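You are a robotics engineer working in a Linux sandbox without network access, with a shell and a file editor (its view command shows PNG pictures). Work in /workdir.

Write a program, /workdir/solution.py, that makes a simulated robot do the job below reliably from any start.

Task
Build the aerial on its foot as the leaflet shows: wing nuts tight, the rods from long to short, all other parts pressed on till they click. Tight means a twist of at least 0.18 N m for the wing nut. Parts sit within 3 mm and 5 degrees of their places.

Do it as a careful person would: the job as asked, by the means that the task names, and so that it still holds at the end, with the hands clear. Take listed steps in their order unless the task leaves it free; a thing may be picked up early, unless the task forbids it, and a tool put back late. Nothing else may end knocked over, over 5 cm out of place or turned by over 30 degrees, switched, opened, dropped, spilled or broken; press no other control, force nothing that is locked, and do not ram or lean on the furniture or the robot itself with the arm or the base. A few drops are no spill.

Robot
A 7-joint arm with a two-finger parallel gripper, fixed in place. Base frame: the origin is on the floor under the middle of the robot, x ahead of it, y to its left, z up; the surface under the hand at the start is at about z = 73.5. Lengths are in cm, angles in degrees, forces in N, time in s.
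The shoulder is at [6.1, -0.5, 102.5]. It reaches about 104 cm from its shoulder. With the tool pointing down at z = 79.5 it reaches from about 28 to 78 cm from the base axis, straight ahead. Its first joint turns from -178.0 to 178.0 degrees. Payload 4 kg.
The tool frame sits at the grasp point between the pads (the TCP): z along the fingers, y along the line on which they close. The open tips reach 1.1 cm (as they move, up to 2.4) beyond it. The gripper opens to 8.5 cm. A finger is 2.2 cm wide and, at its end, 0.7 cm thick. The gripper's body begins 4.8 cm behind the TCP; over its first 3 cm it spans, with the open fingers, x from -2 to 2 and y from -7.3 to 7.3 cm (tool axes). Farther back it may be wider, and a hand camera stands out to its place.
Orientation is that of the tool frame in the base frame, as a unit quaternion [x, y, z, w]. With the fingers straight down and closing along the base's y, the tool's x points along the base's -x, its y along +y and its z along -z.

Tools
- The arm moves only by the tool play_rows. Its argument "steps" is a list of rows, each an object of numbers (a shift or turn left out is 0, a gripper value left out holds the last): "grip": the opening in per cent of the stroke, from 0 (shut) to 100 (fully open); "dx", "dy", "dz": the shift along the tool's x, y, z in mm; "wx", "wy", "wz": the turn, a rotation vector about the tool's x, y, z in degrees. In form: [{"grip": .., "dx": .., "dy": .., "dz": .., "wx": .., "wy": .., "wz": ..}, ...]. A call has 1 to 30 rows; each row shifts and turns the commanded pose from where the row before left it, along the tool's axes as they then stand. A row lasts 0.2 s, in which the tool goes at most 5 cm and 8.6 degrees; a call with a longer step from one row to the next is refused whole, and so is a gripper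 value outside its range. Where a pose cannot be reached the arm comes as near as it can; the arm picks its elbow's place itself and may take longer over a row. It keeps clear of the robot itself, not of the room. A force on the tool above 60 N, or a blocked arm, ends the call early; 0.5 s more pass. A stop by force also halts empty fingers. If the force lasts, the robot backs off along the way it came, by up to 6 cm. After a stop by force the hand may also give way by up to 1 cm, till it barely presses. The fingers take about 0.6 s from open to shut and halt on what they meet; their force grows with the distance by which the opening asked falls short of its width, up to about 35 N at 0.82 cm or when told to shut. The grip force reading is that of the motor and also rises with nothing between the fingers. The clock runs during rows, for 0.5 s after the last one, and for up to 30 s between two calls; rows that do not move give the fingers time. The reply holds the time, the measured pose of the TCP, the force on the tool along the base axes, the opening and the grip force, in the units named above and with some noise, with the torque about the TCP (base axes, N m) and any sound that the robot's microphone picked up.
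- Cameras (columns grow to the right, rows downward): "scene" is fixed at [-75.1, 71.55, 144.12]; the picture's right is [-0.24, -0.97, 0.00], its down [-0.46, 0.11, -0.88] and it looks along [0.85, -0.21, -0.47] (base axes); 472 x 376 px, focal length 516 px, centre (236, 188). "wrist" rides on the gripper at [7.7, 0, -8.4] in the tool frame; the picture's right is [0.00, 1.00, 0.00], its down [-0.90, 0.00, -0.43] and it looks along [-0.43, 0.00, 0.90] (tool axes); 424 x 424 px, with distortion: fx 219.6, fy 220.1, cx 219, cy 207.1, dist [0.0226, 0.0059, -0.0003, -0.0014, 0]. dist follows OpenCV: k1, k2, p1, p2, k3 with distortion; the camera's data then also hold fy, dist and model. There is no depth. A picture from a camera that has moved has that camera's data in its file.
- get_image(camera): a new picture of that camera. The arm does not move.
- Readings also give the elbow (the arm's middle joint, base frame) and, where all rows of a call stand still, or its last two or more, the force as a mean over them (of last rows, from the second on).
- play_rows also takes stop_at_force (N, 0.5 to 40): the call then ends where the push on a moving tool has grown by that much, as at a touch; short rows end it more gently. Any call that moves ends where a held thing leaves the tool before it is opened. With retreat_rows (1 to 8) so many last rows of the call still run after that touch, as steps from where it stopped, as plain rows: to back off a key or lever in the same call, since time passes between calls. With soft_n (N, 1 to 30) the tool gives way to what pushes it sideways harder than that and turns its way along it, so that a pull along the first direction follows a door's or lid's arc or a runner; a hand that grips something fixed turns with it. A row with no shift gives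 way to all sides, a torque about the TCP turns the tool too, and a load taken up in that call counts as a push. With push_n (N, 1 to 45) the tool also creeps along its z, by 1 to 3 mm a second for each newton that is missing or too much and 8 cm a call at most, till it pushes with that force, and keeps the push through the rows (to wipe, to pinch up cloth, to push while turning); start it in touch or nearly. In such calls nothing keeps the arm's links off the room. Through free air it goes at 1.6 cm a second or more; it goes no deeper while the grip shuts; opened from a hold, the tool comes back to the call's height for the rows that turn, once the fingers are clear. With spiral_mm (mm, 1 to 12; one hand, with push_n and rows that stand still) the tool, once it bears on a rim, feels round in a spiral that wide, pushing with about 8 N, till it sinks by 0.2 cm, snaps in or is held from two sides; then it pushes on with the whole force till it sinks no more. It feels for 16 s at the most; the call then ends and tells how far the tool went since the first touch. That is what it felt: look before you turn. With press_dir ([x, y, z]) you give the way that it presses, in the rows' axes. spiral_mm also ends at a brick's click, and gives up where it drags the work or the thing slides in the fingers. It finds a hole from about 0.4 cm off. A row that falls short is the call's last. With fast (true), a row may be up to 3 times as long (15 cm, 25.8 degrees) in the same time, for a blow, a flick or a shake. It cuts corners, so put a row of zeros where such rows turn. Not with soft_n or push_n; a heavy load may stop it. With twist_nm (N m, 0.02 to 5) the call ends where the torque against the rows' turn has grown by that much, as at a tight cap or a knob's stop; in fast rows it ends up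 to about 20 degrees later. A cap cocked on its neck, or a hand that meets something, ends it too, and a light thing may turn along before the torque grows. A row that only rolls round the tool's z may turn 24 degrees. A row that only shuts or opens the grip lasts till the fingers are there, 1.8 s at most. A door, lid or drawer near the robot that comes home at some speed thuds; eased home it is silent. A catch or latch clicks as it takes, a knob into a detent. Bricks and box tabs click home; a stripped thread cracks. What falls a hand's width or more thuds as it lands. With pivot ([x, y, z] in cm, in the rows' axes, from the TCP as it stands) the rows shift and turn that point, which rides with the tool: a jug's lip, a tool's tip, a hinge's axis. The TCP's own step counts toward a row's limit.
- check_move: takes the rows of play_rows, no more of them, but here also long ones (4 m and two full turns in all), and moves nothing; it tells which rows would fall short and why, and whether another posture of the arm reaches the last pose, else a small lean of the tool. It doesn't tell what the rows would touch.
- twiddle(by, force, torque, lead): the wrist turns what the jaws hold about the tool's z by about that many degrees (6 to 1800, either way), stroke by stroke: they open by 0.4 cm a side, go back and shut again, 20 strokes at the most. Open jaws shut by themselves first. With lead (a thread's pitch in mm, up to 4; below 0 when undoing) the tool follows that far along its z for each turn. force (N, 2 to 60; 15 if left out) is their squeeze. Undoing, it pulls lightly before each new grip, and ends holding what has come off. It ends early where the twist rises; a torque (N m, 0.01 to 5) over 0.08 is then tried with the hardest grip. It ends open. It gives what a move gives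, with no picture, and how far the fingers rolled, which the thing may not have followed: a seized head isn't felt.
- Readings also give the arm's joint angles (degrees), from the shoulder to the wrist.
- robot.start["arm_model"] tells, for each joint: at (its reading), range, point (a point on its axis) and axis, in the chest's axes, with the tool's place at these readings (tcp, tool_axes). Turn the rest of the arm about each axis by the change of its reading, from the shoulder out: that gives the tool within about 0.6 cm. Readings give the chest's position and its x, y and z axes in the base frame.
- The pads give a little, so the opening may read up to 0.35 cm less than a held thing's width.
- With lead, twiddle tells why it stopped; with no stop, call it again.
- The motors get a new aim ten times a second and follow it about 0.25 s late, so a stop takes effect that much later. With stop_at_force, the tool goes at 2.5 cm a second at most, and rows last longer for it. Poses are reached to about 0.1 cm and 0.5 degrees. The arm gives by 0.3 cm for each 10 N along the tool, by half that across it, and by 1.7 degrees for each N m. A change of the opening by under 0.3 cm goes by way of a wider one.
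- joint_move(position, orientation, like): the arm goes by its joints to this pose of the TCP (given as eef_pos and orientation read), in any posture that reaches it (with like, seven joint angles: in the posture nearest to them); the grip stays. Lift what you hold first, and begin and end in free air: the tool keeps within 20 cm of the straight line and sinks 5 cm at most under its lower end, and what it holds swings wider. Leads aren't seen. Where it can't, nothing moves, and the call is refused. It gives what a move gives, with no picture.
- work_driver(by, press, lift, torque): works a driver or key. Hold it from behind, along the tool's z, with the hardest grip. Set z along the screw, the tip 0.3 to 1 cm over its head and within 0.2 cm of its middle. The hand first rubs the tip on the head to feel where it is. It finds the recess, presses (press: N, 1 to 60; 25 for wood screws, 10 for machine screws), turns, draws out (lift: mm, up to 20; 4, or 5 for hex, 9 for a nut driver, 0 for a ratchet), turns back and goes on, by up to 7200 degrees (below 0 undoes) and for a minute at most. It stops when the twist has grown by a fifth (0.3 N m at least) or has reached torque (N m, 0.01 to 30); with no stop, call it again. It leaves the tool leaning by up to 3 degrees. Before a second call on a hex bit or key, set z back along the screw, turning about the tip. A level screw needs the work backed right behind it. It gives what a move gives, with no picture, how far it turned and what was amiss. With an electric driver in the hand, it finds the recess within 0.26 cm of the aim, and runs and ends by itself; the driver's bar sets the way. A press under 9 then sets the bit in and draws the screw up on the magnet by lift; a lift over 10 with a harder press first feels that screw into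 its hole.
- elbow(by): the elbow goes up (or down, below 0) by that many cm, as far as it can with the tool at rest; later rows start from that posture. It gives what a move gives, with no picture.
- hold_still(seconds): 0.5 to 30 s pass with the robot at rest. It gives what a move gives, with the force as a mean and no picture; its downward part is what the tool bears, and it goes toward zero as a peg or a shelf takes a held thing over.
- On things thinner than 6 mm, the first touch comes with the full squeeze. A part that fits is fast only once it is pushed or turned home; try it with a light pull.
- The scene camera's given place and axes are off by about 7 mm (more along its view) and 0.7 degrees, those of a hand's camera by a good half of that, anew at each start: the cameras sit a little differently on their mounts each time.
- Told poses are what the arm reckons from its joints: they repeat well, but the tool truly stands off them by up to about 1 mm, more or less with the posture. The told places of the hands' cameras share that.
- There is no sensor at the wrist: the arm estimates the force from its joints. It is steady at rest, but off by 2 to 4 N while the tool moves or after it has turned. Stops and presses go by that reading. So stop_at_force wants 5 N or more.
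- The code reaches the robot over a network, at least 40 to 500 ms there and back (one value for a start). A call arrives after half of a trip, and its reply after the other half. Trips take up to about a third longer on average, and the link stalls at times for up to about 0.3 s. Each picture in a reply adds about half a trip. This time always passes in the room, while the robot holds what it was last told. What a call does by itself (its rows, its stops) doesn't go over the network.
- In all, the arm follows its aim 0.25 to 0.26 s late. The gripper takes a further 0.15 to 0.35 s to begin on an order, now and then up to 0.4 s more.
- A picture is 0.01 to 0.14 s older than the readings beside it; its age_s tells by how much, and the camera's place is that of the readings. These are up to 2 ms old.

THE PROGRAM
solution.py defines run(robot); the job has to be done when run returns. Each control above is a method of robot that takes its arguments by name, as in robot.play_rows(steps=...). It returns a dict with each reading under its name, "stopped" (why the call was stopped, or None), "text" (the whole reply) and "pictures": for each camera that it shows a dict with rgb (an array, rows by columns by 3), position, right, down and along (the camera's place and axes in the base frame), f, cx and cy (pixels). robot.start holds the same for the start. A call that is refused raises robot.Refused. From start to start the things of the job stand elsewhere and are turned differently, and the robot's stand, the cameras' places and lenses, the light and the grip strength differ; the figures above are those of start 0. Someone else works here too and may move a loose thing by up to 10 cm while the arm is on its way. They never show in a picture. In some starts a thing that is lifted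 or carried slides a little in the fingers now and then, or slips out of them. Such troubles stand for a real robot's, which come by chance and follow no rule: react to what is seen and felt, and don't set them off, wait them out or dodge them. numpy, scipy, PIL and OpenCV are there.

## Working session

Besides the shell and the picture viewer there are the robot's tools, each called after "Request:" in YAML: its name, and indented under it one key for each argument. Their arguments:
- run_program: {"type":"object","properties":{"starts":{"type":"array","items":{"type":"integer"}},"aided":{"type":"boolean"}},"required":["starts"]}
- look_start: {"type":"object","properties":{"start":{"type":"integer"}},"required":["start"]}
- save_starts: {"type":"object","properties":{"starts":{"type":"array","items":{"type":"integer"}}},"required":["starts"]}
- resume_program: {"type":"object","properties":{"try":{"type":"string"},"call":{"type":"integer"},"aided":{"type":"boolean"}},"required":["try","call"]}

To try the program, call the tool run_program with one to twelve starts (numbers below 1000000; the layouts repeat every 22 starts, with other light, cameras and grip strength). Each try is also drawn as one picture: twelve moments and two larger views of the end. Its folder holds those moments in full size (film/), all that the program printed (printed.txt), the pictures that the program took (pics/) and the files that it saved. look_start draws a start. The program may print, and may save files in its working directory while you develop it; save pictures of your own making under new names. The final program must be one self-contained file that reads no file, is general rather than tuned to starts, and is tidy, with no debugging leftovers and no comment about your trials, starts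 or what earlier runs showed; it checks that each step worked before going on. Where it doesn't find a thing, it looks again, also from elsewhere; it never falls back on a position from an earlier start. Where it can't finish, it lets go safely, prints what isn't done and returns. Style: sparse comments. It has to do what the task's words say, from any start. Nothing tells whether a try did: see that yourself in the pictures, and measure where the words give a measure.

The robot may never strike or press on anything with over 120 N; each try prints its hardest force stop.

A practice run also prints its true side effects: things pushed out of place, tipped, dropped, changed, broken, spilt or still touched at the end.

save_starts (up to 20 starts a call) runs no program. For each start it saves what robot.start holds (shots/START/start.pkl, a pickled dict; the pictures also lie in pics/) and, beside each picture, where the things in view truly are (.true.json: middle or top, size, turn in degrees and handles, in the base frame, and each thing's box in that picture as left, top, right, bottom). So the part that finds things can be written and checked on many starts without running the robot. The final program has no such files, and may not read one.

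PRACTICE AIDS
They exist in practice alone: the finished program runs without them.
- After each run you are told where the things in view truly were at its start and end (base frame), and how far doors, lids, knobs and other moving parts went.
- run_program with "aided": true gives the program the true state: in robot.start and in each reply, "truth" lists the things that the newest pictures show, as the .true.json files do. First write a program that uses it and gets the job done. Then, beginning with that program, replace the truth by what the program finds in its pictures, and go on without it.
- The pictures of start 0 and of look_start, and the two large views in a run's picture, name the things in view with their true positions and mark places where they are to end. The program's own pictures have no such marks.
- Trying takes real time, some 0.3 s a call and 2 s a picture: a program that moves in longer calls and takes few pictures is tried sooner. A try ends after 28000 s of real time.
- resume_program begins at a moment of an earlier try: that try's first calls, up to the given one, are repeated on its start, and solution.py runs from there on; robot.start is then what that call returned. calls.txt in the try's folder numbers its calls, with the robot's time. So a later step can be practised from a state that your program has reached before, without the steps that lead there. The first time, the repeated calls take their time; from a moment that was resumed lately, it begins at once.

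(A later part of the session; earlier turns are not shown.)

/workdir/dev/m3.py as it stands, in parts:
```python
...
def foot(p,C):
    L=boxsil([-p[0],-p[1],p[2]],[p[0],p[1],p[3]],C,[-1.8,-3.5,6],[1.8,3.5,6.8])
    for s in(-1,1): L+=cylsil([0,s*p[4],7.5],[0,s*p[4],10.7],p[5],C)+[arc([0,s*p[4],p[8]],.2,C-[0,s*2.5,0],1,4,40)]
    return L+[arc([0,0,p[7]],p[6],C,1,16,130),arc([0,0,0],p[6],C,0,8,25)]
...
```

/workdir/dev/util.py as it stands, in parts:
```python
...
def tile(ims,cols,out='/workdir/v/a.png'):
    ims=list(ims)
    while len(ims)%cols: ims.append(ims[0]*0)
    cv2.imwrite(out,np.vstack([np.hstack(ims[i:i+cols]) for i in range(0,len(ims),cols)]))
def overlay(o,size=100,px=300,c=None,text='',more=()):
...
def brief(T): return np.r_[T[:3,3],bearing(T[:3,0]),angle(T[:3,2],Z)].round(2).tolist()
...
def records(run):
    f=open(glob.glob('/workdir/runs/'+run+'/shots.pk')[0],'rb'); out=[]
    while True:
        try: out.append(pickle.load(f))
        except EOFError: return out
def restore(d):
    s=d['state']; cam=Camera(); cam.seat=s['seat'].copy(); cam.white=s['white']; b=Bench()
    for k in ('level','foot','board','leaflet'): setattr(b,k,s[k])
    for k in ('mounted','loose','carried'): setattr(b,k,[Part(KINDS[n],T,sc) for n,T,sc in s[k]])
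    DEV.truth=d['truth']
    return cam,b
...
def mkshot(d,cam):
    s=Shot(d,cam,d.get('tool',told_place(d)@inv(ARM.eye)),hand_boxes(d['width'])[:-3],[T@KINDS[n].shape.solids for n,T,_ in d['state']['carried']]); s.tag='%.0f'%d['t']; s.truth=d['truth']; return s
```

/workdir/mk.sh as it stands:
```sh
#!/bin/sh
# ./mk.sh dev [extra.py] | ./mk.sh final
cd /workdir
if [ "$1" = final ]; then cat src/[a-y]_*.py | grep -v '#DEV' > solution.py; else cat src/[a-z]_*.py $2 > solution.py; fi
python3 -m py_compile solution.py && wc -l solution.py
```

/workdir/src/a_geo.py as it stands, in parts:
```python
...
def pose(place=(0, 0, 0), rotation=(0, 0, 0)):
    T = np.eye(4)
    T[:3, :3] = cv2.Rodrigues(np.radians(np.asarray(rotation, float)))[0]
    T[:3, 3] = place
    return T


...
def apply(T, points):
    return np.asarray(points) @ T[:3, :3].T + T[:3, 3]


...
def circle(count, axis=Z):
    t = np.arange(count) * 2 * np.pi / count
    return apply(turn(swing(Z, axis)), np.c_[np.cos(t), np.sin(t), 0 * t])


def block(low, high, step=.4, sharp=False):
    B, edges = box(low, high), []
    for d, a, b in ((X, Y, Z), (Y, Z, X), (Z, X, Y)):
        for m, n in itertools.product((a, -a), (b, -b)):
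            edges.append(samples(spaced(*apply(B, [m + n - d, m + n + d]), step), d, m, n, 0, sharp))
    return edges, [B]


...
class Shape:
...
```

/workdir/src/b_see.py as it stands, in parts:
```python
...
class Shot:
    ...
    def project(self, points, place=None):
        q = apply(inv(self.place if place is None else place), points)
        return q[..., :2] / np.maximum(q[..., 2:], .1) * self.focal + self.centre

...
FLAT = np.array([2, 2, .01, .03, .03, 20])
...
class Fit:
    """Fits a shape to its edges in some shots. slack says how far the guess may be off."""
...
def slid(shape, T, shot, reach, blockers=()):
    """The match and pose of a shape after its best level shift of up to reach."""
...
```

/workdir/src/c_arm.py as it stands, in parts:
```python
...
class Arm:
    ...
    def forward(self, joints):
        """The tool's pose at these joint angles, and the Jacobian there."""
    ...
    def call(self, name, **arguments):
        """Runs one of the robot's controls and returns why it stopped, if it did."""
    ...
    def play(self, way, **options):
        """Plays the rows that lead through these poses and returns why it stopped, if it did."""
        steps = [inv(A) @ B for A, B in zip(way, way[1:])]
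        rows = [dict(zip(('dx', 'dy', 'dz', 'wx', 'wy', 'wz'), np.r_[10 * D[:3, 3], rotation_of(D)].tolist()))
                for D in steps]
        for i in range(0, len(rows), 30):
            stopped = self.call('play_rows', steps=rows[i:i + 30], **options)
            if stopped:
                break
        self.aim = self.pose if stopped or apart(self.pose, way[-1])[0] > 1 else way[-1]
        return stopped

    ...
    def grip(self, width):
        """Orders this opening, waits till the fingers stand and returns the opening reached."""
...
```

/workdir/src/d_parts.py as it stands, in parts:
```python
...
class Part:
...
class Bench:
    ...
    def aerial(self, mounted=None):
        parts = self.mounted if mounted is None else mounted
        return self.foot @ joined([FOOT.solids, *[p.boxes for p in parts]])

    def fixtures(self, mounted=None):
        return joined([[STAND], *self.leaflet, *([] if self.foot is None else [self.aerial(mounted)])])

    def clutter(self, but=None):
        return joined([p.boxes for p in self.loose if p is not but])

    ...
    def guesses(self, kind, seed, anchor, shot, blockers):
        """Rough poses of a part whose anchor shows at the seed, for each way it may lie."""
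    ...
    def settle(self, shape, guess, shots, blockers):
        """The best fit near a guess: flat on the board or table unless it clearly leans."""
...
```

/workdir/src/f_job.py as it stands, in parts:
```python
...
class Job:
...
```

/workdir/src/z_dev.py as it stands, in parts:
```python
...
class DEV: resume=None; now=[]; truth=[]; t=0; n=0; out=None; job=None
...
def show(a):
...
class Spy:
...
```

```bash
cd /workdir && sed -n 168,192p runs/018_start1/log.txt | cut -c1-170; awk '$1>1135 && $1<1163' runs/018_start1/calls.log | sed 's/play_rows//; s/, /,/g; s/stopped in row/S/' | cut -c1-170; grep -h "down\|push\|rim" runs/018_start{0,1,17}/log.txt | cut -c1-60 | paste - -
```

```text
1078 #82 confirm <balun 1.00 (38.2,13.5) t0 e-0.02,-0.06,0.42 y0> <balun 0.87 (38.2,13.4) t0 e0.03,-0.16,0.04 y-0>
1082 #83 confirm <balun 0.87 (38.2,13.4) t0 e0.03,-0.16,0.04 y-0> <balun 0.91 (38.2,13.5) t0 e0.03,-0.15,0.04 y0>
1082 #83 take <balun 0.91 (38.2,13.5) t0 e0.03,-0.15,0.04 y0> mount 1.90 4.30 0.00 [23 25 1.00 122 -.90 33 -82]
1094 #84 track 0.67 0.36 [.18 -.07 -.00 .00 -.00 .78]
1094 #84 track 0.78 0.32 [-.00 -.01 .00 -.00 .00 -.01]
1097 #85 held 0.83 0.80 [-.05 -.03 .03 -.00 .00 .20] [-.12 -.03 .12 -.00 .39 .05]
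1097 #85 seat 0.64 [.03 -.00 .00 .00 .00 -.54]
1103 #85 down 0.07 [-0.2, 0.0, -0.5] snap
1106 #86 sits balun 0.84 0.83 [.03 -.01 .00 -.00 -.00 -.58]
1106 #86 MOUNTED <balun 1.00 (33.2,42.9) t0 e0.08,-0.15,0.01 y-0>
1110 #87 confirm <cover 0.81 (7.9,62.5) t11 e0.16,-0.13,-0.01 y1 T11> <cover 0.67 (7.7,62.0) t12 e0.02,-0.55,-0.47 y-4 T11>
1114 #88 confirm <cover 0.67 (7.7,62.0) t12 e0.02,-0.55,-0.47 y-4 T11> <cover 0.66 (7.7,62.1) t9 e0.04,-0.53,-0.35 y-2 T11>
1114 #88 take <cover 0.66 (7.7,62.1) t9 e0.04,-0.53,-0.35 y-2 T11> move 3.60 6.00 4.40 [89 54 -1.70 62 3.50 64 -8.90]
1132 #89 laid <cover 1.00 (12.1,57.8) t0 e4.39,-4.77,0.55 y4 T11>
1135 #90 confirm <cover 1.00 (12.1,57.8) t0 e-0.01,-0.27,0.05 y1> <cover 0.70 (12.2,57.9) t0 e0.12,-0.15,0.09 y0>
1139 #91 confirm <cover 0.70 (12.2,57.9) t0 e0.12,-0.15,0.09 y0> <cover 0.79 (12.2,58.0) t0 e0.10,-0.15,0.09 y0>
1139 #91 take <cover 0.79 (12.2,58.0) t0 e0.10,-0.15,0.09 y0> mount 3.60 6.00 0.00 [83 49 -2.00 73 1.80 58 4.40]
1148 #92 track 0.71 0.32 [.22 -.04 -.00 -.00 .00 -.99]
1148 #92 track 0.83 0.29 [.02 .01 .00 -.00 .00 .02]
1152 #93 held 0.78 0.89 [.05 -.05 -.04 -.00 .00 .46] [-.04 -.03 .09 -.00 .30 .09]
1152 #93 seat 0.59 [.04 .01 .01 .00 .00 -.49]
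1160 #93 HEARD pop, snap
1160 #93 down 0.04 [-0.1, 1.7, 0.6] pop, snap
1162 #94 sits cover 0.89 1.00 [.03 -.01 -.00 -.00 .00 -.00]
1162 #94 MOUNTED <cover 1.00 (33.2,42.8) t0 e0.10,-0.15,-0.04 y-0>
1136.9  1 70.58823529411765  [4.08,57.84,91.24] F [0.2,0.0,1.0] T [-0.06,-0.11,0.01] w 6.05 0.1 j [91,43,-1,68,1,69,-2]   
1138.9  6   [12.24,58.0,82.27] F [0.1,0.4,0.3] T [0.1,0.1,0.24] w 6.05 0.1 j [83,49,-2,73,2,58,4]   
1140.4  1   [12.21,58.03,79.82] F [0.8,0.1,1.3] T [0.11,0.02,0.16] w 6.05 0.0 j [83,51,-2,74,2,55,4]   
1142.5  7  {'stop_at_force': 7.5} [12.23,57.92,77.16] F [-1.1,-0.4,-1.2] T [0.05,-0.11,-0.01] w 6.05 0.0 j [83,53,-2,75,2,52,4]   
1144.7  1 0.0  [12.2,57.94,77.22] F [-0.8,0.6,-0.9] T [-0.11,-0.02,-0.05] w 3.61 31.7 j [83,53,-2,75,2,52,4]   
1146.4  5   [12.23,57.93,91.63] F [-0.5,0.9,-1.8] T [-0.22,-0.04,-0.18] w 3.61 31.3 j [83,43,-2,67,1,70,5]   
1148.5 joint_move 0   [33.25,42.8,91.75] F [-1.4,-1.0,-2.2] T [-0.03,-0.22,-0.13] w 3.61 31.8 j [57,33,-1,85,0,61,-14]   
1149.8  1   [33.18,42.78,90.78] F [-0.4,-2.5,-1.5] T [0.02,-0.24,-0.05] w 3.61 31.2 j [57,34,-1,86,0,60,-14]   
1151.8  6  {'stop_at_force': 7.0} [33.18,42.85,89.3] F [1.0,1.3,-0.7] T [-0.07,0.19,0.01] w 3.61 31.0 j [57,35,-1,87,1,58,-14]   
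1153.2  1   [33.2,42.77,89.25] F [-0.1,0.1,-0.9] T [0.11,0.05,0.05] w 3.61 31.7 j [57,35,-1,87,1,58,-14]   
1156.1  18  {'stop_at_force': 6.0} [33.15,42.88,88.66] F [0.1,1.2,1.3] T [-0.03,0.13,-0.07] w 3.61 31.6 j [57,36,-1,88,1,57,-14]  S 11: the force on the tool changed by a
1159.7  13  {'stop_at_force': 6.0} [33.09,42.88,87.79] F [-0.1,1.7,0.6] T [-0.16,0.2,-0.09] w 3.61 31.6 j [57,36,-1,88,1,56,-14] pop,snap S 13: the force on the tool chan
1161.0  1 53.05882352941177  [33.16,42.79,87.78] F [-0.4,1.3,-0.1] T [-0.13,0.15,-0.05] w 4.53 0.0 j [57,36,-1,88,1,56,-14]   
1162.4  3   [33.14,42.79,91.35] F [1.9,0.6,-1.5] T [-0.01,0.36,0.0] w 4.53 0.1 j [57,34,-1,86,1,61,-14]   
 111 #18 down 0.03 [-0.9, -0.5, 5.1] 	 268 #38 down 0.01 [-0.2, -1.2, 4.9] 
 304 #43 down -0.00 [-0.3, -0.4, 2.8] 	 378 #53 down -0.00 [-2.8, 0.8, 0.6] 
 501 #57 down -0.04 [-1.0, 0.9, 1.9] 	 811 #63 down 0.07 [-0.9, -0.6, 3.6] snap
 837 #68 down 0.02 [1.3, 1.0, 2.5] snap	 119 #18 down 0.02 [-2.0, 1.8, 4.8] 
 285 #40 down 0.01 [-1.1, -0.5, 0.6] 	 320 #45 down -0.00 [-0.6, 0.2, 1.2] 
 352 #50 down 0.50 [0.7, 2.3, 0.5] 	 359 #51 down -0.05 [-2.9, 1.4, 2.3] 
 508 #55 down -0.01 [-1.0, 2.1, 3.3] 	 876 #63 down 0.04 [1.7, -0.6, 0.1] snap
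 905 #68 down 0.01 [0.4, 1.4, 1.5] snap	1103 #85 down 0.07 [-0.2, 0.0, -0.5] snap
1160 #93 down 0.04 [-0.1, 1.7, 0.6] pop, snap	1193 #98 down 0.07 [-1.8, 0.3, -0.7] snap
1225 #103 down 0.03 [-1.9, 1.0, 3.0] snap	1255 #108 down 0.04 [0.8, -0.2, -0.2] snap
1284 #113 down 0.32 [-1.2, -0.5, 0.4] snap	1311 #118 down 0.01 [-2.8, -0.5, 3.4] snap
1448 #137 down 0.11 [-1.1, -1.1, 0.6] snap	 124 #24 down 0.00 [-1.9, 0.2, 4.3] 
 246 #41 down 0.10 [0.0, 0.3, 0.8] 	 276 #46 down 0.02 [-0.3, -0.3, 0.8] 
 305 #51 down 0.02 [0.5, -0.3, 0.1] 	 422 #55 down -0.04 [-0.9, -0.5, 4.1] 
 658 #61 down 0.06 [0.7, -0.6, -0.2] snap	 683 #66 down 0.08 [0.0, -3.2, -1.4] snap
 708 #71 down 0.76 [-1.3, -0.3, 1.6] 	 715 #72 down 0.03 [-1.3, 0.0, 0.7] snap
 746 #77 down 0.01 [-0.7, 0.0, -1.3] snap	 773 #82 down 0.04 [-0.1, 0.2, 0.4] snap
 799 #87 down -0.02 [0.3, 0.2, -0.3] snap	 826 #92 down -0.04 [1.2, 0.6, 0.0] snap
```

```bash
cd /workdir
grep -h "touch" runs/01[68]_start*/log.txt | cut -c1-80; cat > dev/b1.py <<'E'
exec(open('/workdir/dev/util.py').read())
BOARD=Shape(block((-43,-19,-1.1),(43,19,0),2,True))
ims=[]
for run in ('018_start0','018_start1','018_start17'):
    R=records(run); cam,b=restore(R[12]); S=[mkshot(R[i],cam) for i in (1,0)]
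    t=time.time()
    c=[slid(BOARD,b.foot@pose((0,0,0),a*Z),S[0],9,[b.aerial()]) for a in np.arange(-12,13,1.5)]
    T=max(c,key=first)[1]
    f=Fit(BOARD,T,S[:1],FLAT,[b.aerial()],(6,4,3,2,2))
    print(run,b.level,np.round([m for m,_ in c],2),brief(inv(b.foot)@f.pose),f.score,f.share,time.time()-t, (inv(b.foot)@b.leaflet[0][0])[:3,3],norm(b.leaflet[0][0][:3,0]))
    ims.append(overlay(f.lines[0],424,424))
tile(ims,3)
E
python3 dev/b1.py
```

```text
 282 #41 touch 0.60 [-1.2, -0.2, 0.0] [.30 .16 .35 .16 .18 .17]
 402 #55 touch 0.62 [-0.2, 0.5, 1.0] [-.07 .04 .14 .04 .03 -.19]
  47 #6 touch -0.00 [-0.5, -0.2, 0.6] [.29 .16 .36 .16 .16 .18]
  51 #6 touch 0.04 [0.7, -0.2, 1.3] [-.05 .03 .14 .03 -.04 -.08]
  52 #8 touch 0.05 [0.5, 0.2, 0.4] [.01 .23 .30 .27 -.04 .14]
018_start0 74.59903254322633 [0.15 0.15 0.14 0.16 0.18 0.24 0.22 0.33 0.44 0.28 0.19 0.16 0.14 0.14 0.12 0.14 0.12] [-0.0, -3.53, -0.0, -0.08, 0.01] 0.8482626293399165 0.9032258064516129 0.2072620391845703 [ 0.986 35.247  9.282] 20.557605743408203
018_start1 74.63988012041804 [0.14 0.14 0.16 0.23 0.24 0.17 0.19 0.29 0.5  0.26 0.17 0.16 0.14 0.17 0.16 0.15 0.14] [0.09, -3.54, -0.0, -0.01, 0.0] 0.7838321004563382 0.9435483870967742 0.20718050003051758 [ 6.675 34.456  9.282] 21.38067817687988
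018_start17 74.64919956130824 [0.2  0.2  0.27 0.31 0.3  0.33 0.42 0.52 0.6  0.57 0.41 0.38 0.31 0.27 0.31 0.3  0.3 ] [0.03, -3.14, 0.0, -0.02, 0.0] 0.7308689510954167 0.328042328042328 0.09183788299560547 [ 7.572 31.489  9.282] 21.576805114746094
```

View /workdir/v/a.png

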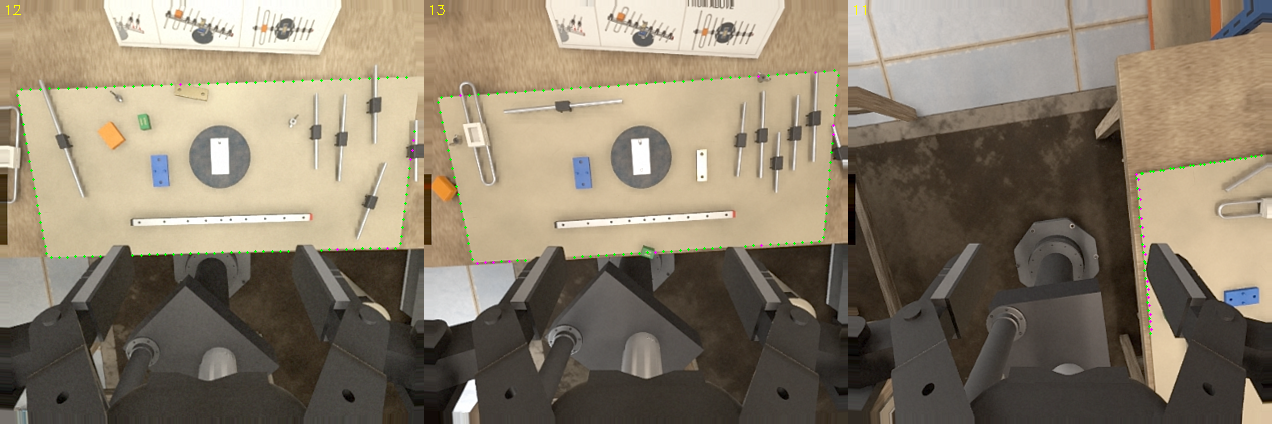

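```bash
cd /workdir && cat dev/t6.py; grep -n "boom" runs/018_start1/log.txt | cut -c1-170 | head -12; grep -n "short" runs/018_start1/log.txt | cut -c1-170 | tail -12
```

```text
exec(open('/workdir/dev/util.py').read())
SURE=float(os.environ.get('SURE',SURE))
for run in sys.argv[1:]:
    cam=Camera(); S=loadshots(run,cam); b=Bench(); b.foot=autocal(cam,S); b.map_board(S[0])
    truth=[t for s in S for t in s.truth]; t0=time.time(); good=[];bad=[]
    for fam in FAMILIES:
        P=b.spot(fam,b.wanted(fam),S[1:],()); b.loose+=P
        for p in P+b.spare:
            e,t,tt=judge(p,truth)
            (good if e<.9 else bad).append(('%s %.2f' if p in P else '(%s %.2f)')%(p.kind.name[:4],p.score)+(' t%d/%d'%(t,tt) if abs(t-tt)>2 else ''))
    print(run,'%.1fs'%(time.time()-t0),len(good),', '.join(good),'\n    BAD',', '.join(bad))
9:  79 #14 survey <saddle 0.78 (31.7,40.6) t0 e0.10,-0.18,0.10 y-0> <cover 0.81 (7.9,62.5) t11 e0.16,-0.13,-0.01 y1 T11> <balun 0.81 (27.5,17.2) t0 e0.03,-0.12,0.04 y-1> 
41: 237 #32 confirm <boom 0.90 (32.5,23.6) t90 e-0.50,0.36,0.09 y-0> <boom 0.88 (33.1,23.0) t90 e0.05,-0.18,0.09 y-0>
42: 237 #32 TROUBLE the fingers cannot get at the boom
46: 252 #36 search <boom 0.82 (33.0,23.0) t0 e0.02,-0.15,0.09 y-0>
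47: 258 #37 confirm <boom 0.82 (33.0,23.0) t0 e0.02,-0.15,0.09 y-0> <boom 0.87 (33.0,23.0) t0 e0.03,-0.19,0.09 y-0>
48: 263 #38 confirm <boom 0.87 (33.0,23.0) t0 e0.03,-0.19,0.09 y-0> <boom 0.89 (33.0,23.0) t0 e0.01,-0.18,0.08 y-0>
49: 263 #38 take <boom 0.89 (33.0,23.0) t0 e0.01,-0.18,0.08 y-0> mount 1.50 3.90 0.02 [42 27 1.10 122 -1.20 32 -86]
55: 288 #41 sits boom 0.91 0.60 [.04 -.07 .00 .00 -.00 .15]
56: 288 #41 MOUNTED <boom 1.00 (42.3,33.6) t0 e0.08,-0.13,0.09 y0>
260:1392 #130 search <short  0.56 (61.5,15.0) t0 e0.02,-0.21,0.04 y1>
261:1399 #131 confirm <short  0.56 (61.5,15.0) t0 e0.02,-0.21,0.04 y1> <short  0.61 (61.5,15.0) t0 e0.02,-0.20,0.04 y1>
262:1404 #132 confirm <short  0.61 (61.5,15.0) t0 e0.02,-0.20,0.04 y1> <short  0.65 (61.5,15.0) t0 e0.02,-0.15,0.04 y-0>
263:1404 #132 take <short  0.65 (61.5,15.0) t0 e0.02,-0.15,0.04 y-0> move 1.80 4.20 20.00 [21 66 1.10 39 7.80 93 26]
264:1421 #133 laid <short  1.00 (67.4,18.5) t0 e5.86,3.26,0.07 y29>
265:1424 #134 confirm <short  1.00 (67.4,18.5) t0 e-0.04,-0.24,0.07 y0> <short  0.63 (67.4,18.5) t0 e0.01,-0.23,0.04 y-0>
266:1428 #135 confirm <short  0.63 (67.4,18.5) t0 e0.01,-0.23,0.04 y-0> <short  0.70 (67.4,18.5) t0 e-0.00,-0.19,0.04 y-0>
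267:1428 #135 take <short  0.70 (67.4,18.5) t0 e-0.00,-0.19,0.04 y-0> mount 1.80 4.20 0.00 [16 56 -.50 55 .40 68 58]
273:1451 #138 sits short rod 0.55 1.00 [-.05 -.04 .00 -.00 .00 -.68]
274:1451 #138 MOUNTED <short  1.00 (55.4,19.9) t0 e-0.02,-0.20,0.01 y-0>
285:1457 #140 sits short rod 0.55 1.56 [-.06 -.01 -.00 -.00 -.00 1.83]
286:1457 #140 sits short rod 0.62 0.99 [-.07 -.03 -.00 .00 .00 1.77]
```

```bash
cd /workdir && cat > dev/h1.py <<'E'
exec(open('/workdir/dev/util.py').read())
def hyp(run,ns,kind):
    R=records(run); cam,b=restore(R[max(ns[0],20)]); S=[mkshot(R[i],cam) for i in ns]; DEV.truth=R[ns[0]]['truth']
    p=[p for p in b.loose if p.kind is kind][0]; bl=[b.fixtures(),b.clutter(p)]
    anchor=kind.cues[0][1] if kind is boom else kind.shape.middle
    for T in b.guesses(kind,apply(p.pose,anchor),anchor,S[0],bl):
        m,f=b.settle(kind.probe,T,S,bl); s=np.hstack([o.support for o in f.lines]); d=np.hstack([o.detail for o in f.lines])
        print(run,ns,show(Part(kind,f.pose,m)),'plain %.2f/%d fine %.2f/%d'%(s[~d].mean(),(~d).sum(),s[d].sum()/max(d.sum(),1),d.sum()))
hyp('018_start0',[71,70],balun); hyp('018_start0',[70],balun); hyp('018_start1',[32],boom); hyp('018_start1',[9,8],boom)
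E
python3 dev/h1.py
```

```text
018_start0 [71, 70] <balun 0.86 (13.9,47.9) t0 e0.05,-0.02,0.00 y-0> plain 0.92/92 fine 0.89/48
018_start0 [71, 70] <balun 0.47 (13.9,47.8) t90 e0.03,-0.06,-0.05 y10> plain 0.80/92 fine 0.37/24
018_start0 [71, 70] <balun 0.41 (14.1,48.3) t90 e0.22,0.42,0.45 y89> plain 0.45/92 fine 0.00/0
018_start0 [71, 70] <balun 0.86 (13.9,47.9) t180 e0.05,-0.02,-0.00 y-0> plain 0.92/92 fine 0.00/0
018_start0 [70] <balun 0.83 (13.9,47.9) t0 e0.04,-0.01,-0.00 y-0> plain 0.93/46 fine 0.89/24
018_start0 [70] <balun 0.46 (13.9,47.9) t90 e0.05,-0.02,-0.05 y-28> plain 0.84/46 fine 0.34/24
018_start0 [70] <balun 0.85 (13.9,47.9) t180 e0.05,-0.01,-0.00 y-1> plain 0.93/46 fine 0.00/0
018_start1 [32] <boom 0.88 (33.1,23.0) t90 e0.05,-0.18,0.09 y-0> plain 0.97/49 fine 0.00/0
018_start1 [32] <boom 0.84 (32.3,23.8) t90 e-0.70,0.57,0.09 y-0> plain 0.92/49 fine 0.00/0
018_start1 [9, 8] <boom 0.90 (32.5,23.5) t90 e-0.48,0.33,0.09 y-0> plain 0.95/158 fine 0.95/184
018_start1 [9, 8] <boom 0.88 (33.0,23.0) t90 e0.00,-0.16,0.09 y-0> plain 0.95/158 fine 0.91/214
```

```bash
cd /workdir && cat > ex/x3.py <<'E'

def run(robot):
    DEV.out=open('log.txt','w'); j=Job(Spy(robot)); a=j.arm
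    def mv(q,tag=''):
        q=np.array(q,float); T=a.forward(q)[0]
        try:
            a.call('joint_move', position=T[:3, 3].tolist(), like=q.tolist(), orientation=Rotation.from_matrix(T[:3, :3]).as_quat().tolist()); print(tag,'ok',q.round().tolist(),(a.joints-q).round().tolist(),round(T[2,3]))
        except Trouble as e: print(tag,'NO',q.round().tolist(),round(T[2,3]),str(e)[19:60])
    a.grip(2)
    A=np.array([74,53,-4,50,-3,97,-17.]); B=np.array([122,48,0,109,80,72,-156.])
    mv(A); mv(B,'direct')
    for s in (.25,.5,.75,1): mv(A+(B-A)*s,s)
    mv(B-[0,15,0,0,0,0,0]); 
    for q in ([100,25,0,90,40,72,-156],[60,20,0,70,0,90,-156],[60,20,0,60,0,100,-160],[60,20,0,55,0,110,-160],[60,20,0,55,0,110,-80],[60,20,0,55,0,110,0]): mv(q)
E
./mk.sh dev ex/x3.py
```

```text
1690 solution.py
```

Request:
run_program:
  starts: [0]
  aided: true

```text
start 0: the program ran to its end; ended at 49 s after 14 calls; force stops 0; side effects: none; picture: runs/020_start0/film.png
truly, at the start (base frame, cm): aerial foot middle [45.2, 37.1, 80.0], turned -45.0 degrees; boom saddle middle [33.8, 44.8, 75.3], turned -45.0 degrees; aerial boom middle [35.3, 27.2, 75.3], turned -45.0 degrees; clamp plate middle [50.8, 50.8, 75.0], turned -146.0 degrees; wing nut middle [39.2, 61.3, 75.5], turned 92.0 degrees; wing nut middle [61.5, 30.9, 75.5], turned -167.0 degrees; reflector rod middle [24.2, 63.9, 75.7], turned -32.0 degrees; dipole loop middle [12.9, 71.4, 74.7], turned 122.0 degrees; balun block middle [39.4, 53.9, 75.6], turned 143.0 degrees; dipole cover middle [32.3, 57.4, 75.3], turned 169.0 degrees; long director rod middle [61.7, 5.6, 75.7], turned -60.0 degrees; long director rod middle [66.1, 20.7, 75.7], turned -45.0 degrees; medium director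 rod middle [63.2, 25.8, 75.7], turned 138.0 degrees; medium director rod middle [75.3, 20.9, 75.7], turned 141.0 degrees; short director rod middle [75.5, 7.2, 75.7], turned 142.0 degrees; short director rod middle [84.4, 3.9, 74.6], turned 126.0 degrees
truly, at the end (base frame, cm): aerial foot middle [45.2, 37.1, 80.0], turned -45.0 degrees; boom saddle middle [33.8, 44.8, 75.3], turned -45.0 degrees; aerial boom middle [35.3, 27.2, 75.3], turned -45.0 degrees; clamp plate middle [50.8, 50.8, 75.0], turned -146.0 degrees; wing nut middle [39.2, 61.3, 75.5], turned 92.0 degrees; wing nut middle [61.5, 30.9, 75.5], turned -167.0 degrees; reflector rod middle [24.2, 63.9, 75.7], turned -32.0 degrees; dipole loop middle [12.9, 71.4, 74.7], turned 122.0 degrees; balun block middle [39.4, 53.9, 75.6], turned 143.0 degrees; dipole cover middle [32.3, 57.4, 75.3], turned 169.0 degrees; long director rod middle [61.7, 5.6, 75.7], turned -60.0 degrees; long director rod middle [66.1, 20.7, 75.7], turned -45.0 degrees; medium director rod middle [63.2, 25.8, 75.7], turned 138.0 degrees; medium director rod middle [75.3, 20.9, 75.7], turned 141.0 degrees; short director rod middle [75.5, 7.2, 75.7], turned 142.0 degrees; short director rod middle [84.4, 3.9, 74.6], turned 126.0 degrees
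 ok [74.0, 53.0, -4.0, 50.0, -3.0, 97.0, -17.0] [0.0, -0.0, 1.0, 0.0, -0.0, -0.0, 0.0] 92
direct ok [122.0, 48.0, 0.0, 109.0, 80.0, 72.0, -156.0] [0.0, 0.0, 0.0, -0.0, -0.0, 0.0, 0.0] 91
0.25 ok [86.0, 52.0, -3.0, 65.0, 18.0, 91.0, -52.0] [-0.0, 0.0, -1.0, -0.0, 1.0, 0.0, -1.0] 88
0.5 ok [98.0, 50.0, -2.0, 80.0, 38.0, 84.0, -86.0] [1.0, -0.0, 1.0, 0.0, -0.0, -0.0, 0.0] 88
0.75 ok [110.0, 49.0, -1.0, 94.0, 59.0, 78.0, -121.0] [0.0, 0.0, 1.0, -0.0, -0.0, -0.0, 0.0] 90
1 ok [122.0, 48.0, 0.0, 109.0, 80.0, 72.0, -156.0] [-0.0, 0.0, -0.0, -0.0, -0.0, 0.0, 0.0] 91
 NO [122.0, 33.0, 0.0, 109.0, 80.0, 72.0, -156.0] 102 (it found no way there; nothing moved)
 NO [100.0, 25.0, 0.0, 90.0, 40.0, 72.0, -156.0] 103 (it found no way there; nothing moved)
 ok [60.0, 20.0, 0.0, 70.0, 0.0, 90.0, -156.0] [0.0, 0.0, 1.0, -0.0, -0.0, 0.0, 0.0] 111
 ok [60.0, 20.0, 0.0, 60.0, 0.0, 100.0, -160.0] [1.0, -0.0, 2.0, 0.0, -1.0, -0.0, 1.0] 117
 ok [60.0, 20.0, 0.0, 55.0, 0.0, 110.0, -160.0] [1.0, -0.0, 2.0, 0.0, -1.0, -0.0, 1.0] 119
 ok [60.0, 20.0, 0.0, 55.0, 0.0, 110.0, -80.0] [-1.0, 0.0, -2.0, 0.0, 1.0, 0.0, -1.0] 119
 ok [60.0, 20.0, 0.0, 55.0, 0.0, 110.0, 0.0] [-1.0, 0.0, -2.0, 0.0, 1.0, -0.0, -1.0] 119
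```

```bash
cd /workdir && cat > dev/v1.py <<'E'
exec(open('/workdir/dev/util.py').read())
ims=[cv2.resize(cv2.imread('/workdir/start0/pics/000_scene.png'),(424,424))]
for run,n in (('018_start17',0),('018_start0',1)):
    R=records(run); cam,b=restore(R[12]); s=mkshot(R[n],cam)
    im=(255*(s.rgb[...,::-1].clip(0,255)/255)**.55).astype(np.uint8).copy()
    for p,c in (((0,0,102.5),(0,0,255)),((0,0,75),(255,0,255)),((6.1,-.5,102.5),(0,255,0)),((6.1,-.5,75),(0,255,255)),((0,10,75),(255,0,0)),((-10,0,75),(255,255,0))): cv2.circle(im,tuple(s.project(np.array(p,float)).astype(int).tolist()),3,c,-1)
    ims.append(im)
tile(ims,3)
E
python3 dev/v1.py
```

```text
(no output)
```

View /workdir/v/a.png

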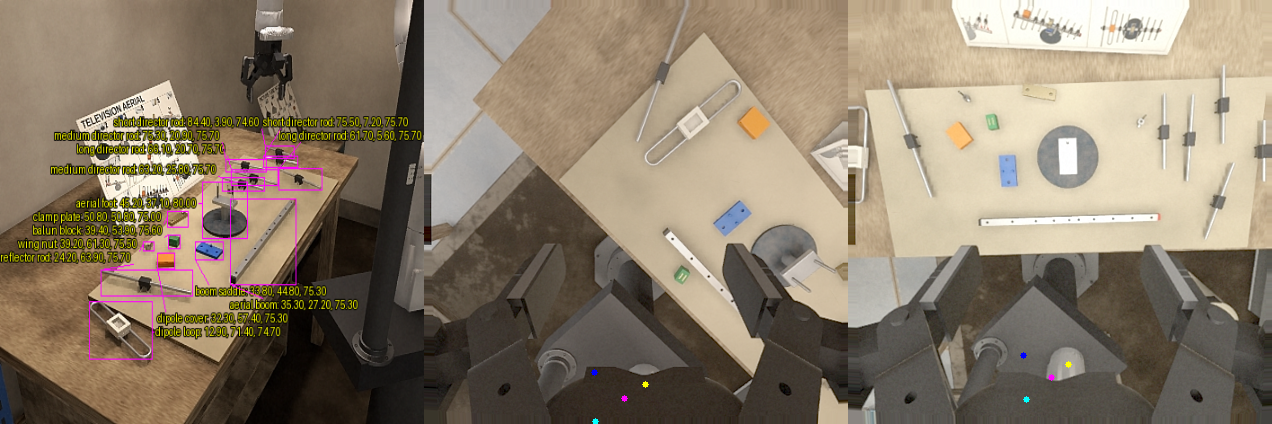

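View /workdir/runs/020_start0/film.png

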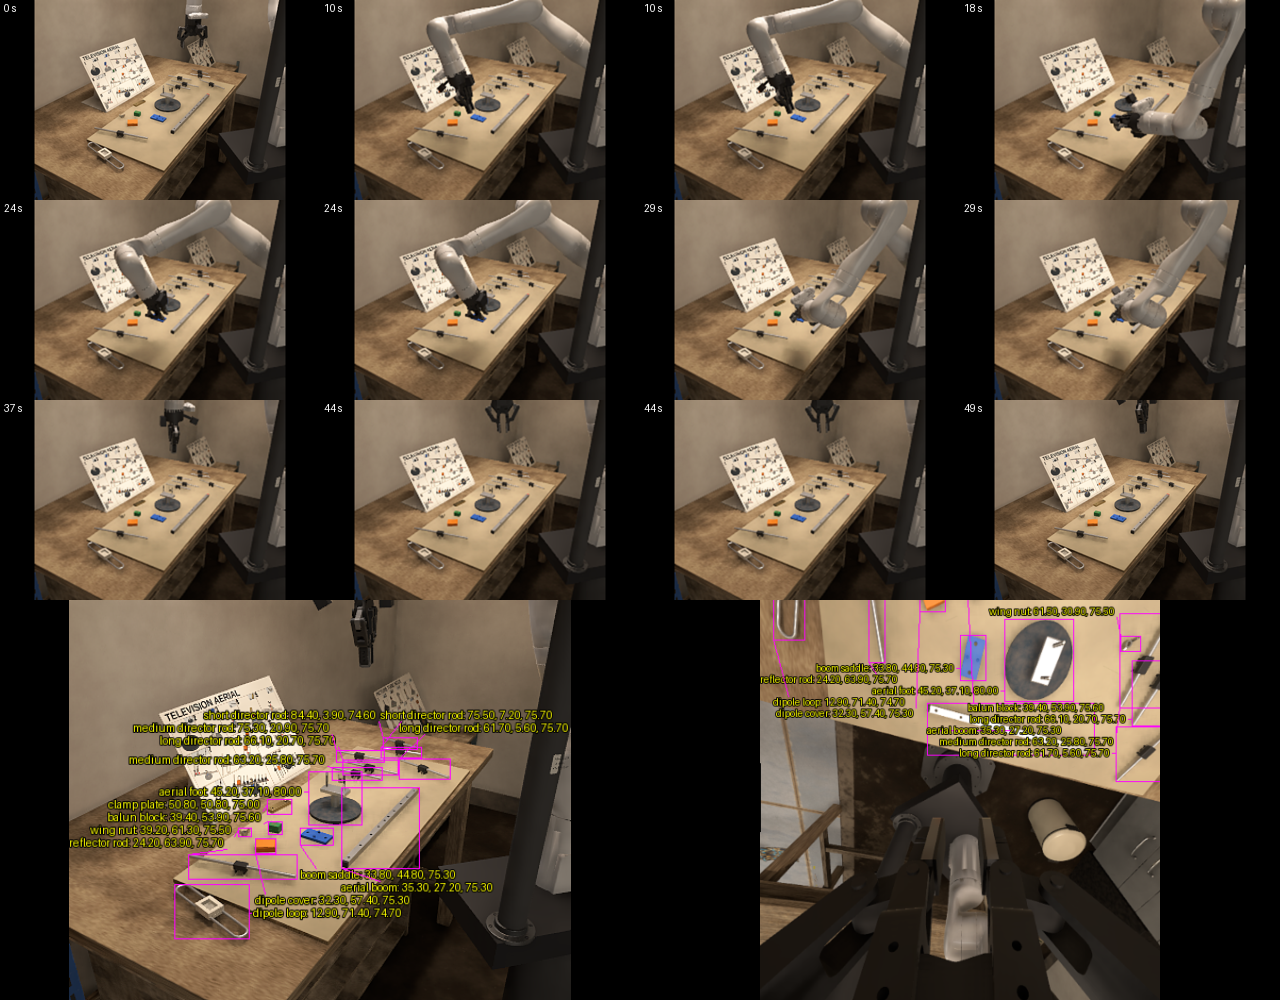

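```bash
cd /workdir && cut -c1-150 runs/020_start0/calls.log | sed 's/, /,/g'
```

```text
1.4 play_rows 1 23.529411764705884  [48.32,24.35,104.67] F [0.0,-0.3,0.6] T [0.06,0.03,-0.04] w 2.04 0.1 j [15,27,-25,73,11,82,141]   
10.1 joint_move 0   [16.34,52.67,91.96] F [-3.2,-2.6,3.6] T [0.64,0.0,0.11] w 2.04 0.1 j [74,53,-3,50,-3,97,-17]   
17.9 joint_move 0   [7.9,51.42,90.88] F [-1.1,-3.5,2.7] T [0.22,0.69,0.69] w 2.04 0.0 j [122,48,0,109,80,72,-156]   
23.9 joint_move 0   [16.44,47.3,87.93] F [-3.1,-2.5,0.9] T [0.34,-0.05,0.33] w 2.04 0.0 j [86,52,-4,64,18,91,-52]   
26.5 joint_move 0   [17.35,45.74,88.21] F [-1.9,0.6,1.4] T [-0.01,0.41,0.07] w 2.04 0.0 j [99,50,-1,80,38,84,-86]   
29.1 joint_move 0   [15.34,48.21,90.01] F [-0.8,-1.2,3.7] T [0.26,0.92,0.34] w 2.04 0.1 j [110,49,0,94,59,78,-121]   
31.6 joint_move 0   [7.91,51.41,90.9] F [-1.3,-2.1,4.3] T [-0.08,0.82,0.45] w 2.04 0.0 j [122,48,0,109,80,72,-156]   
36.7 joint_move 0   [28.81,39.77,111.07] F [-1.0,-2.2,3.0] T [0.31,0.08,0.09] w 2.04 0.1 j [60,20,1,70,0,90,-156]   
38.0 joint_move 0   [28.5,39.32,116.52] F [-3.9,-0.5,1.8] T [0.21,-0.11,-0.02] w 2.04 0.1 j [61,20,2,60,-1,100,-159]   
39.4 joint_move 0   [26.93,36.52,119.27] F [-1.8,-1.0,1.9] T [0.35,0.11,-0.15] w 2.04 0.1 j [61,20,2,55,-1,110,-159]   
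44.2 joint_move 0   [26.9,36.51,119.33] F [-4.2,-2.6,2.5] T [0.4,-0.33,0.19] w 2.04 0.2 j [59,20,-2,55,1,110,-81]   
49.0 joint_move 0   [26.89,36.52,119.3] F [-2.8,-1.1,3.2] T [0.34,0.12,0.1] w 2.04 0.0 j [59,20,-2,55,1,110,-1]   
```

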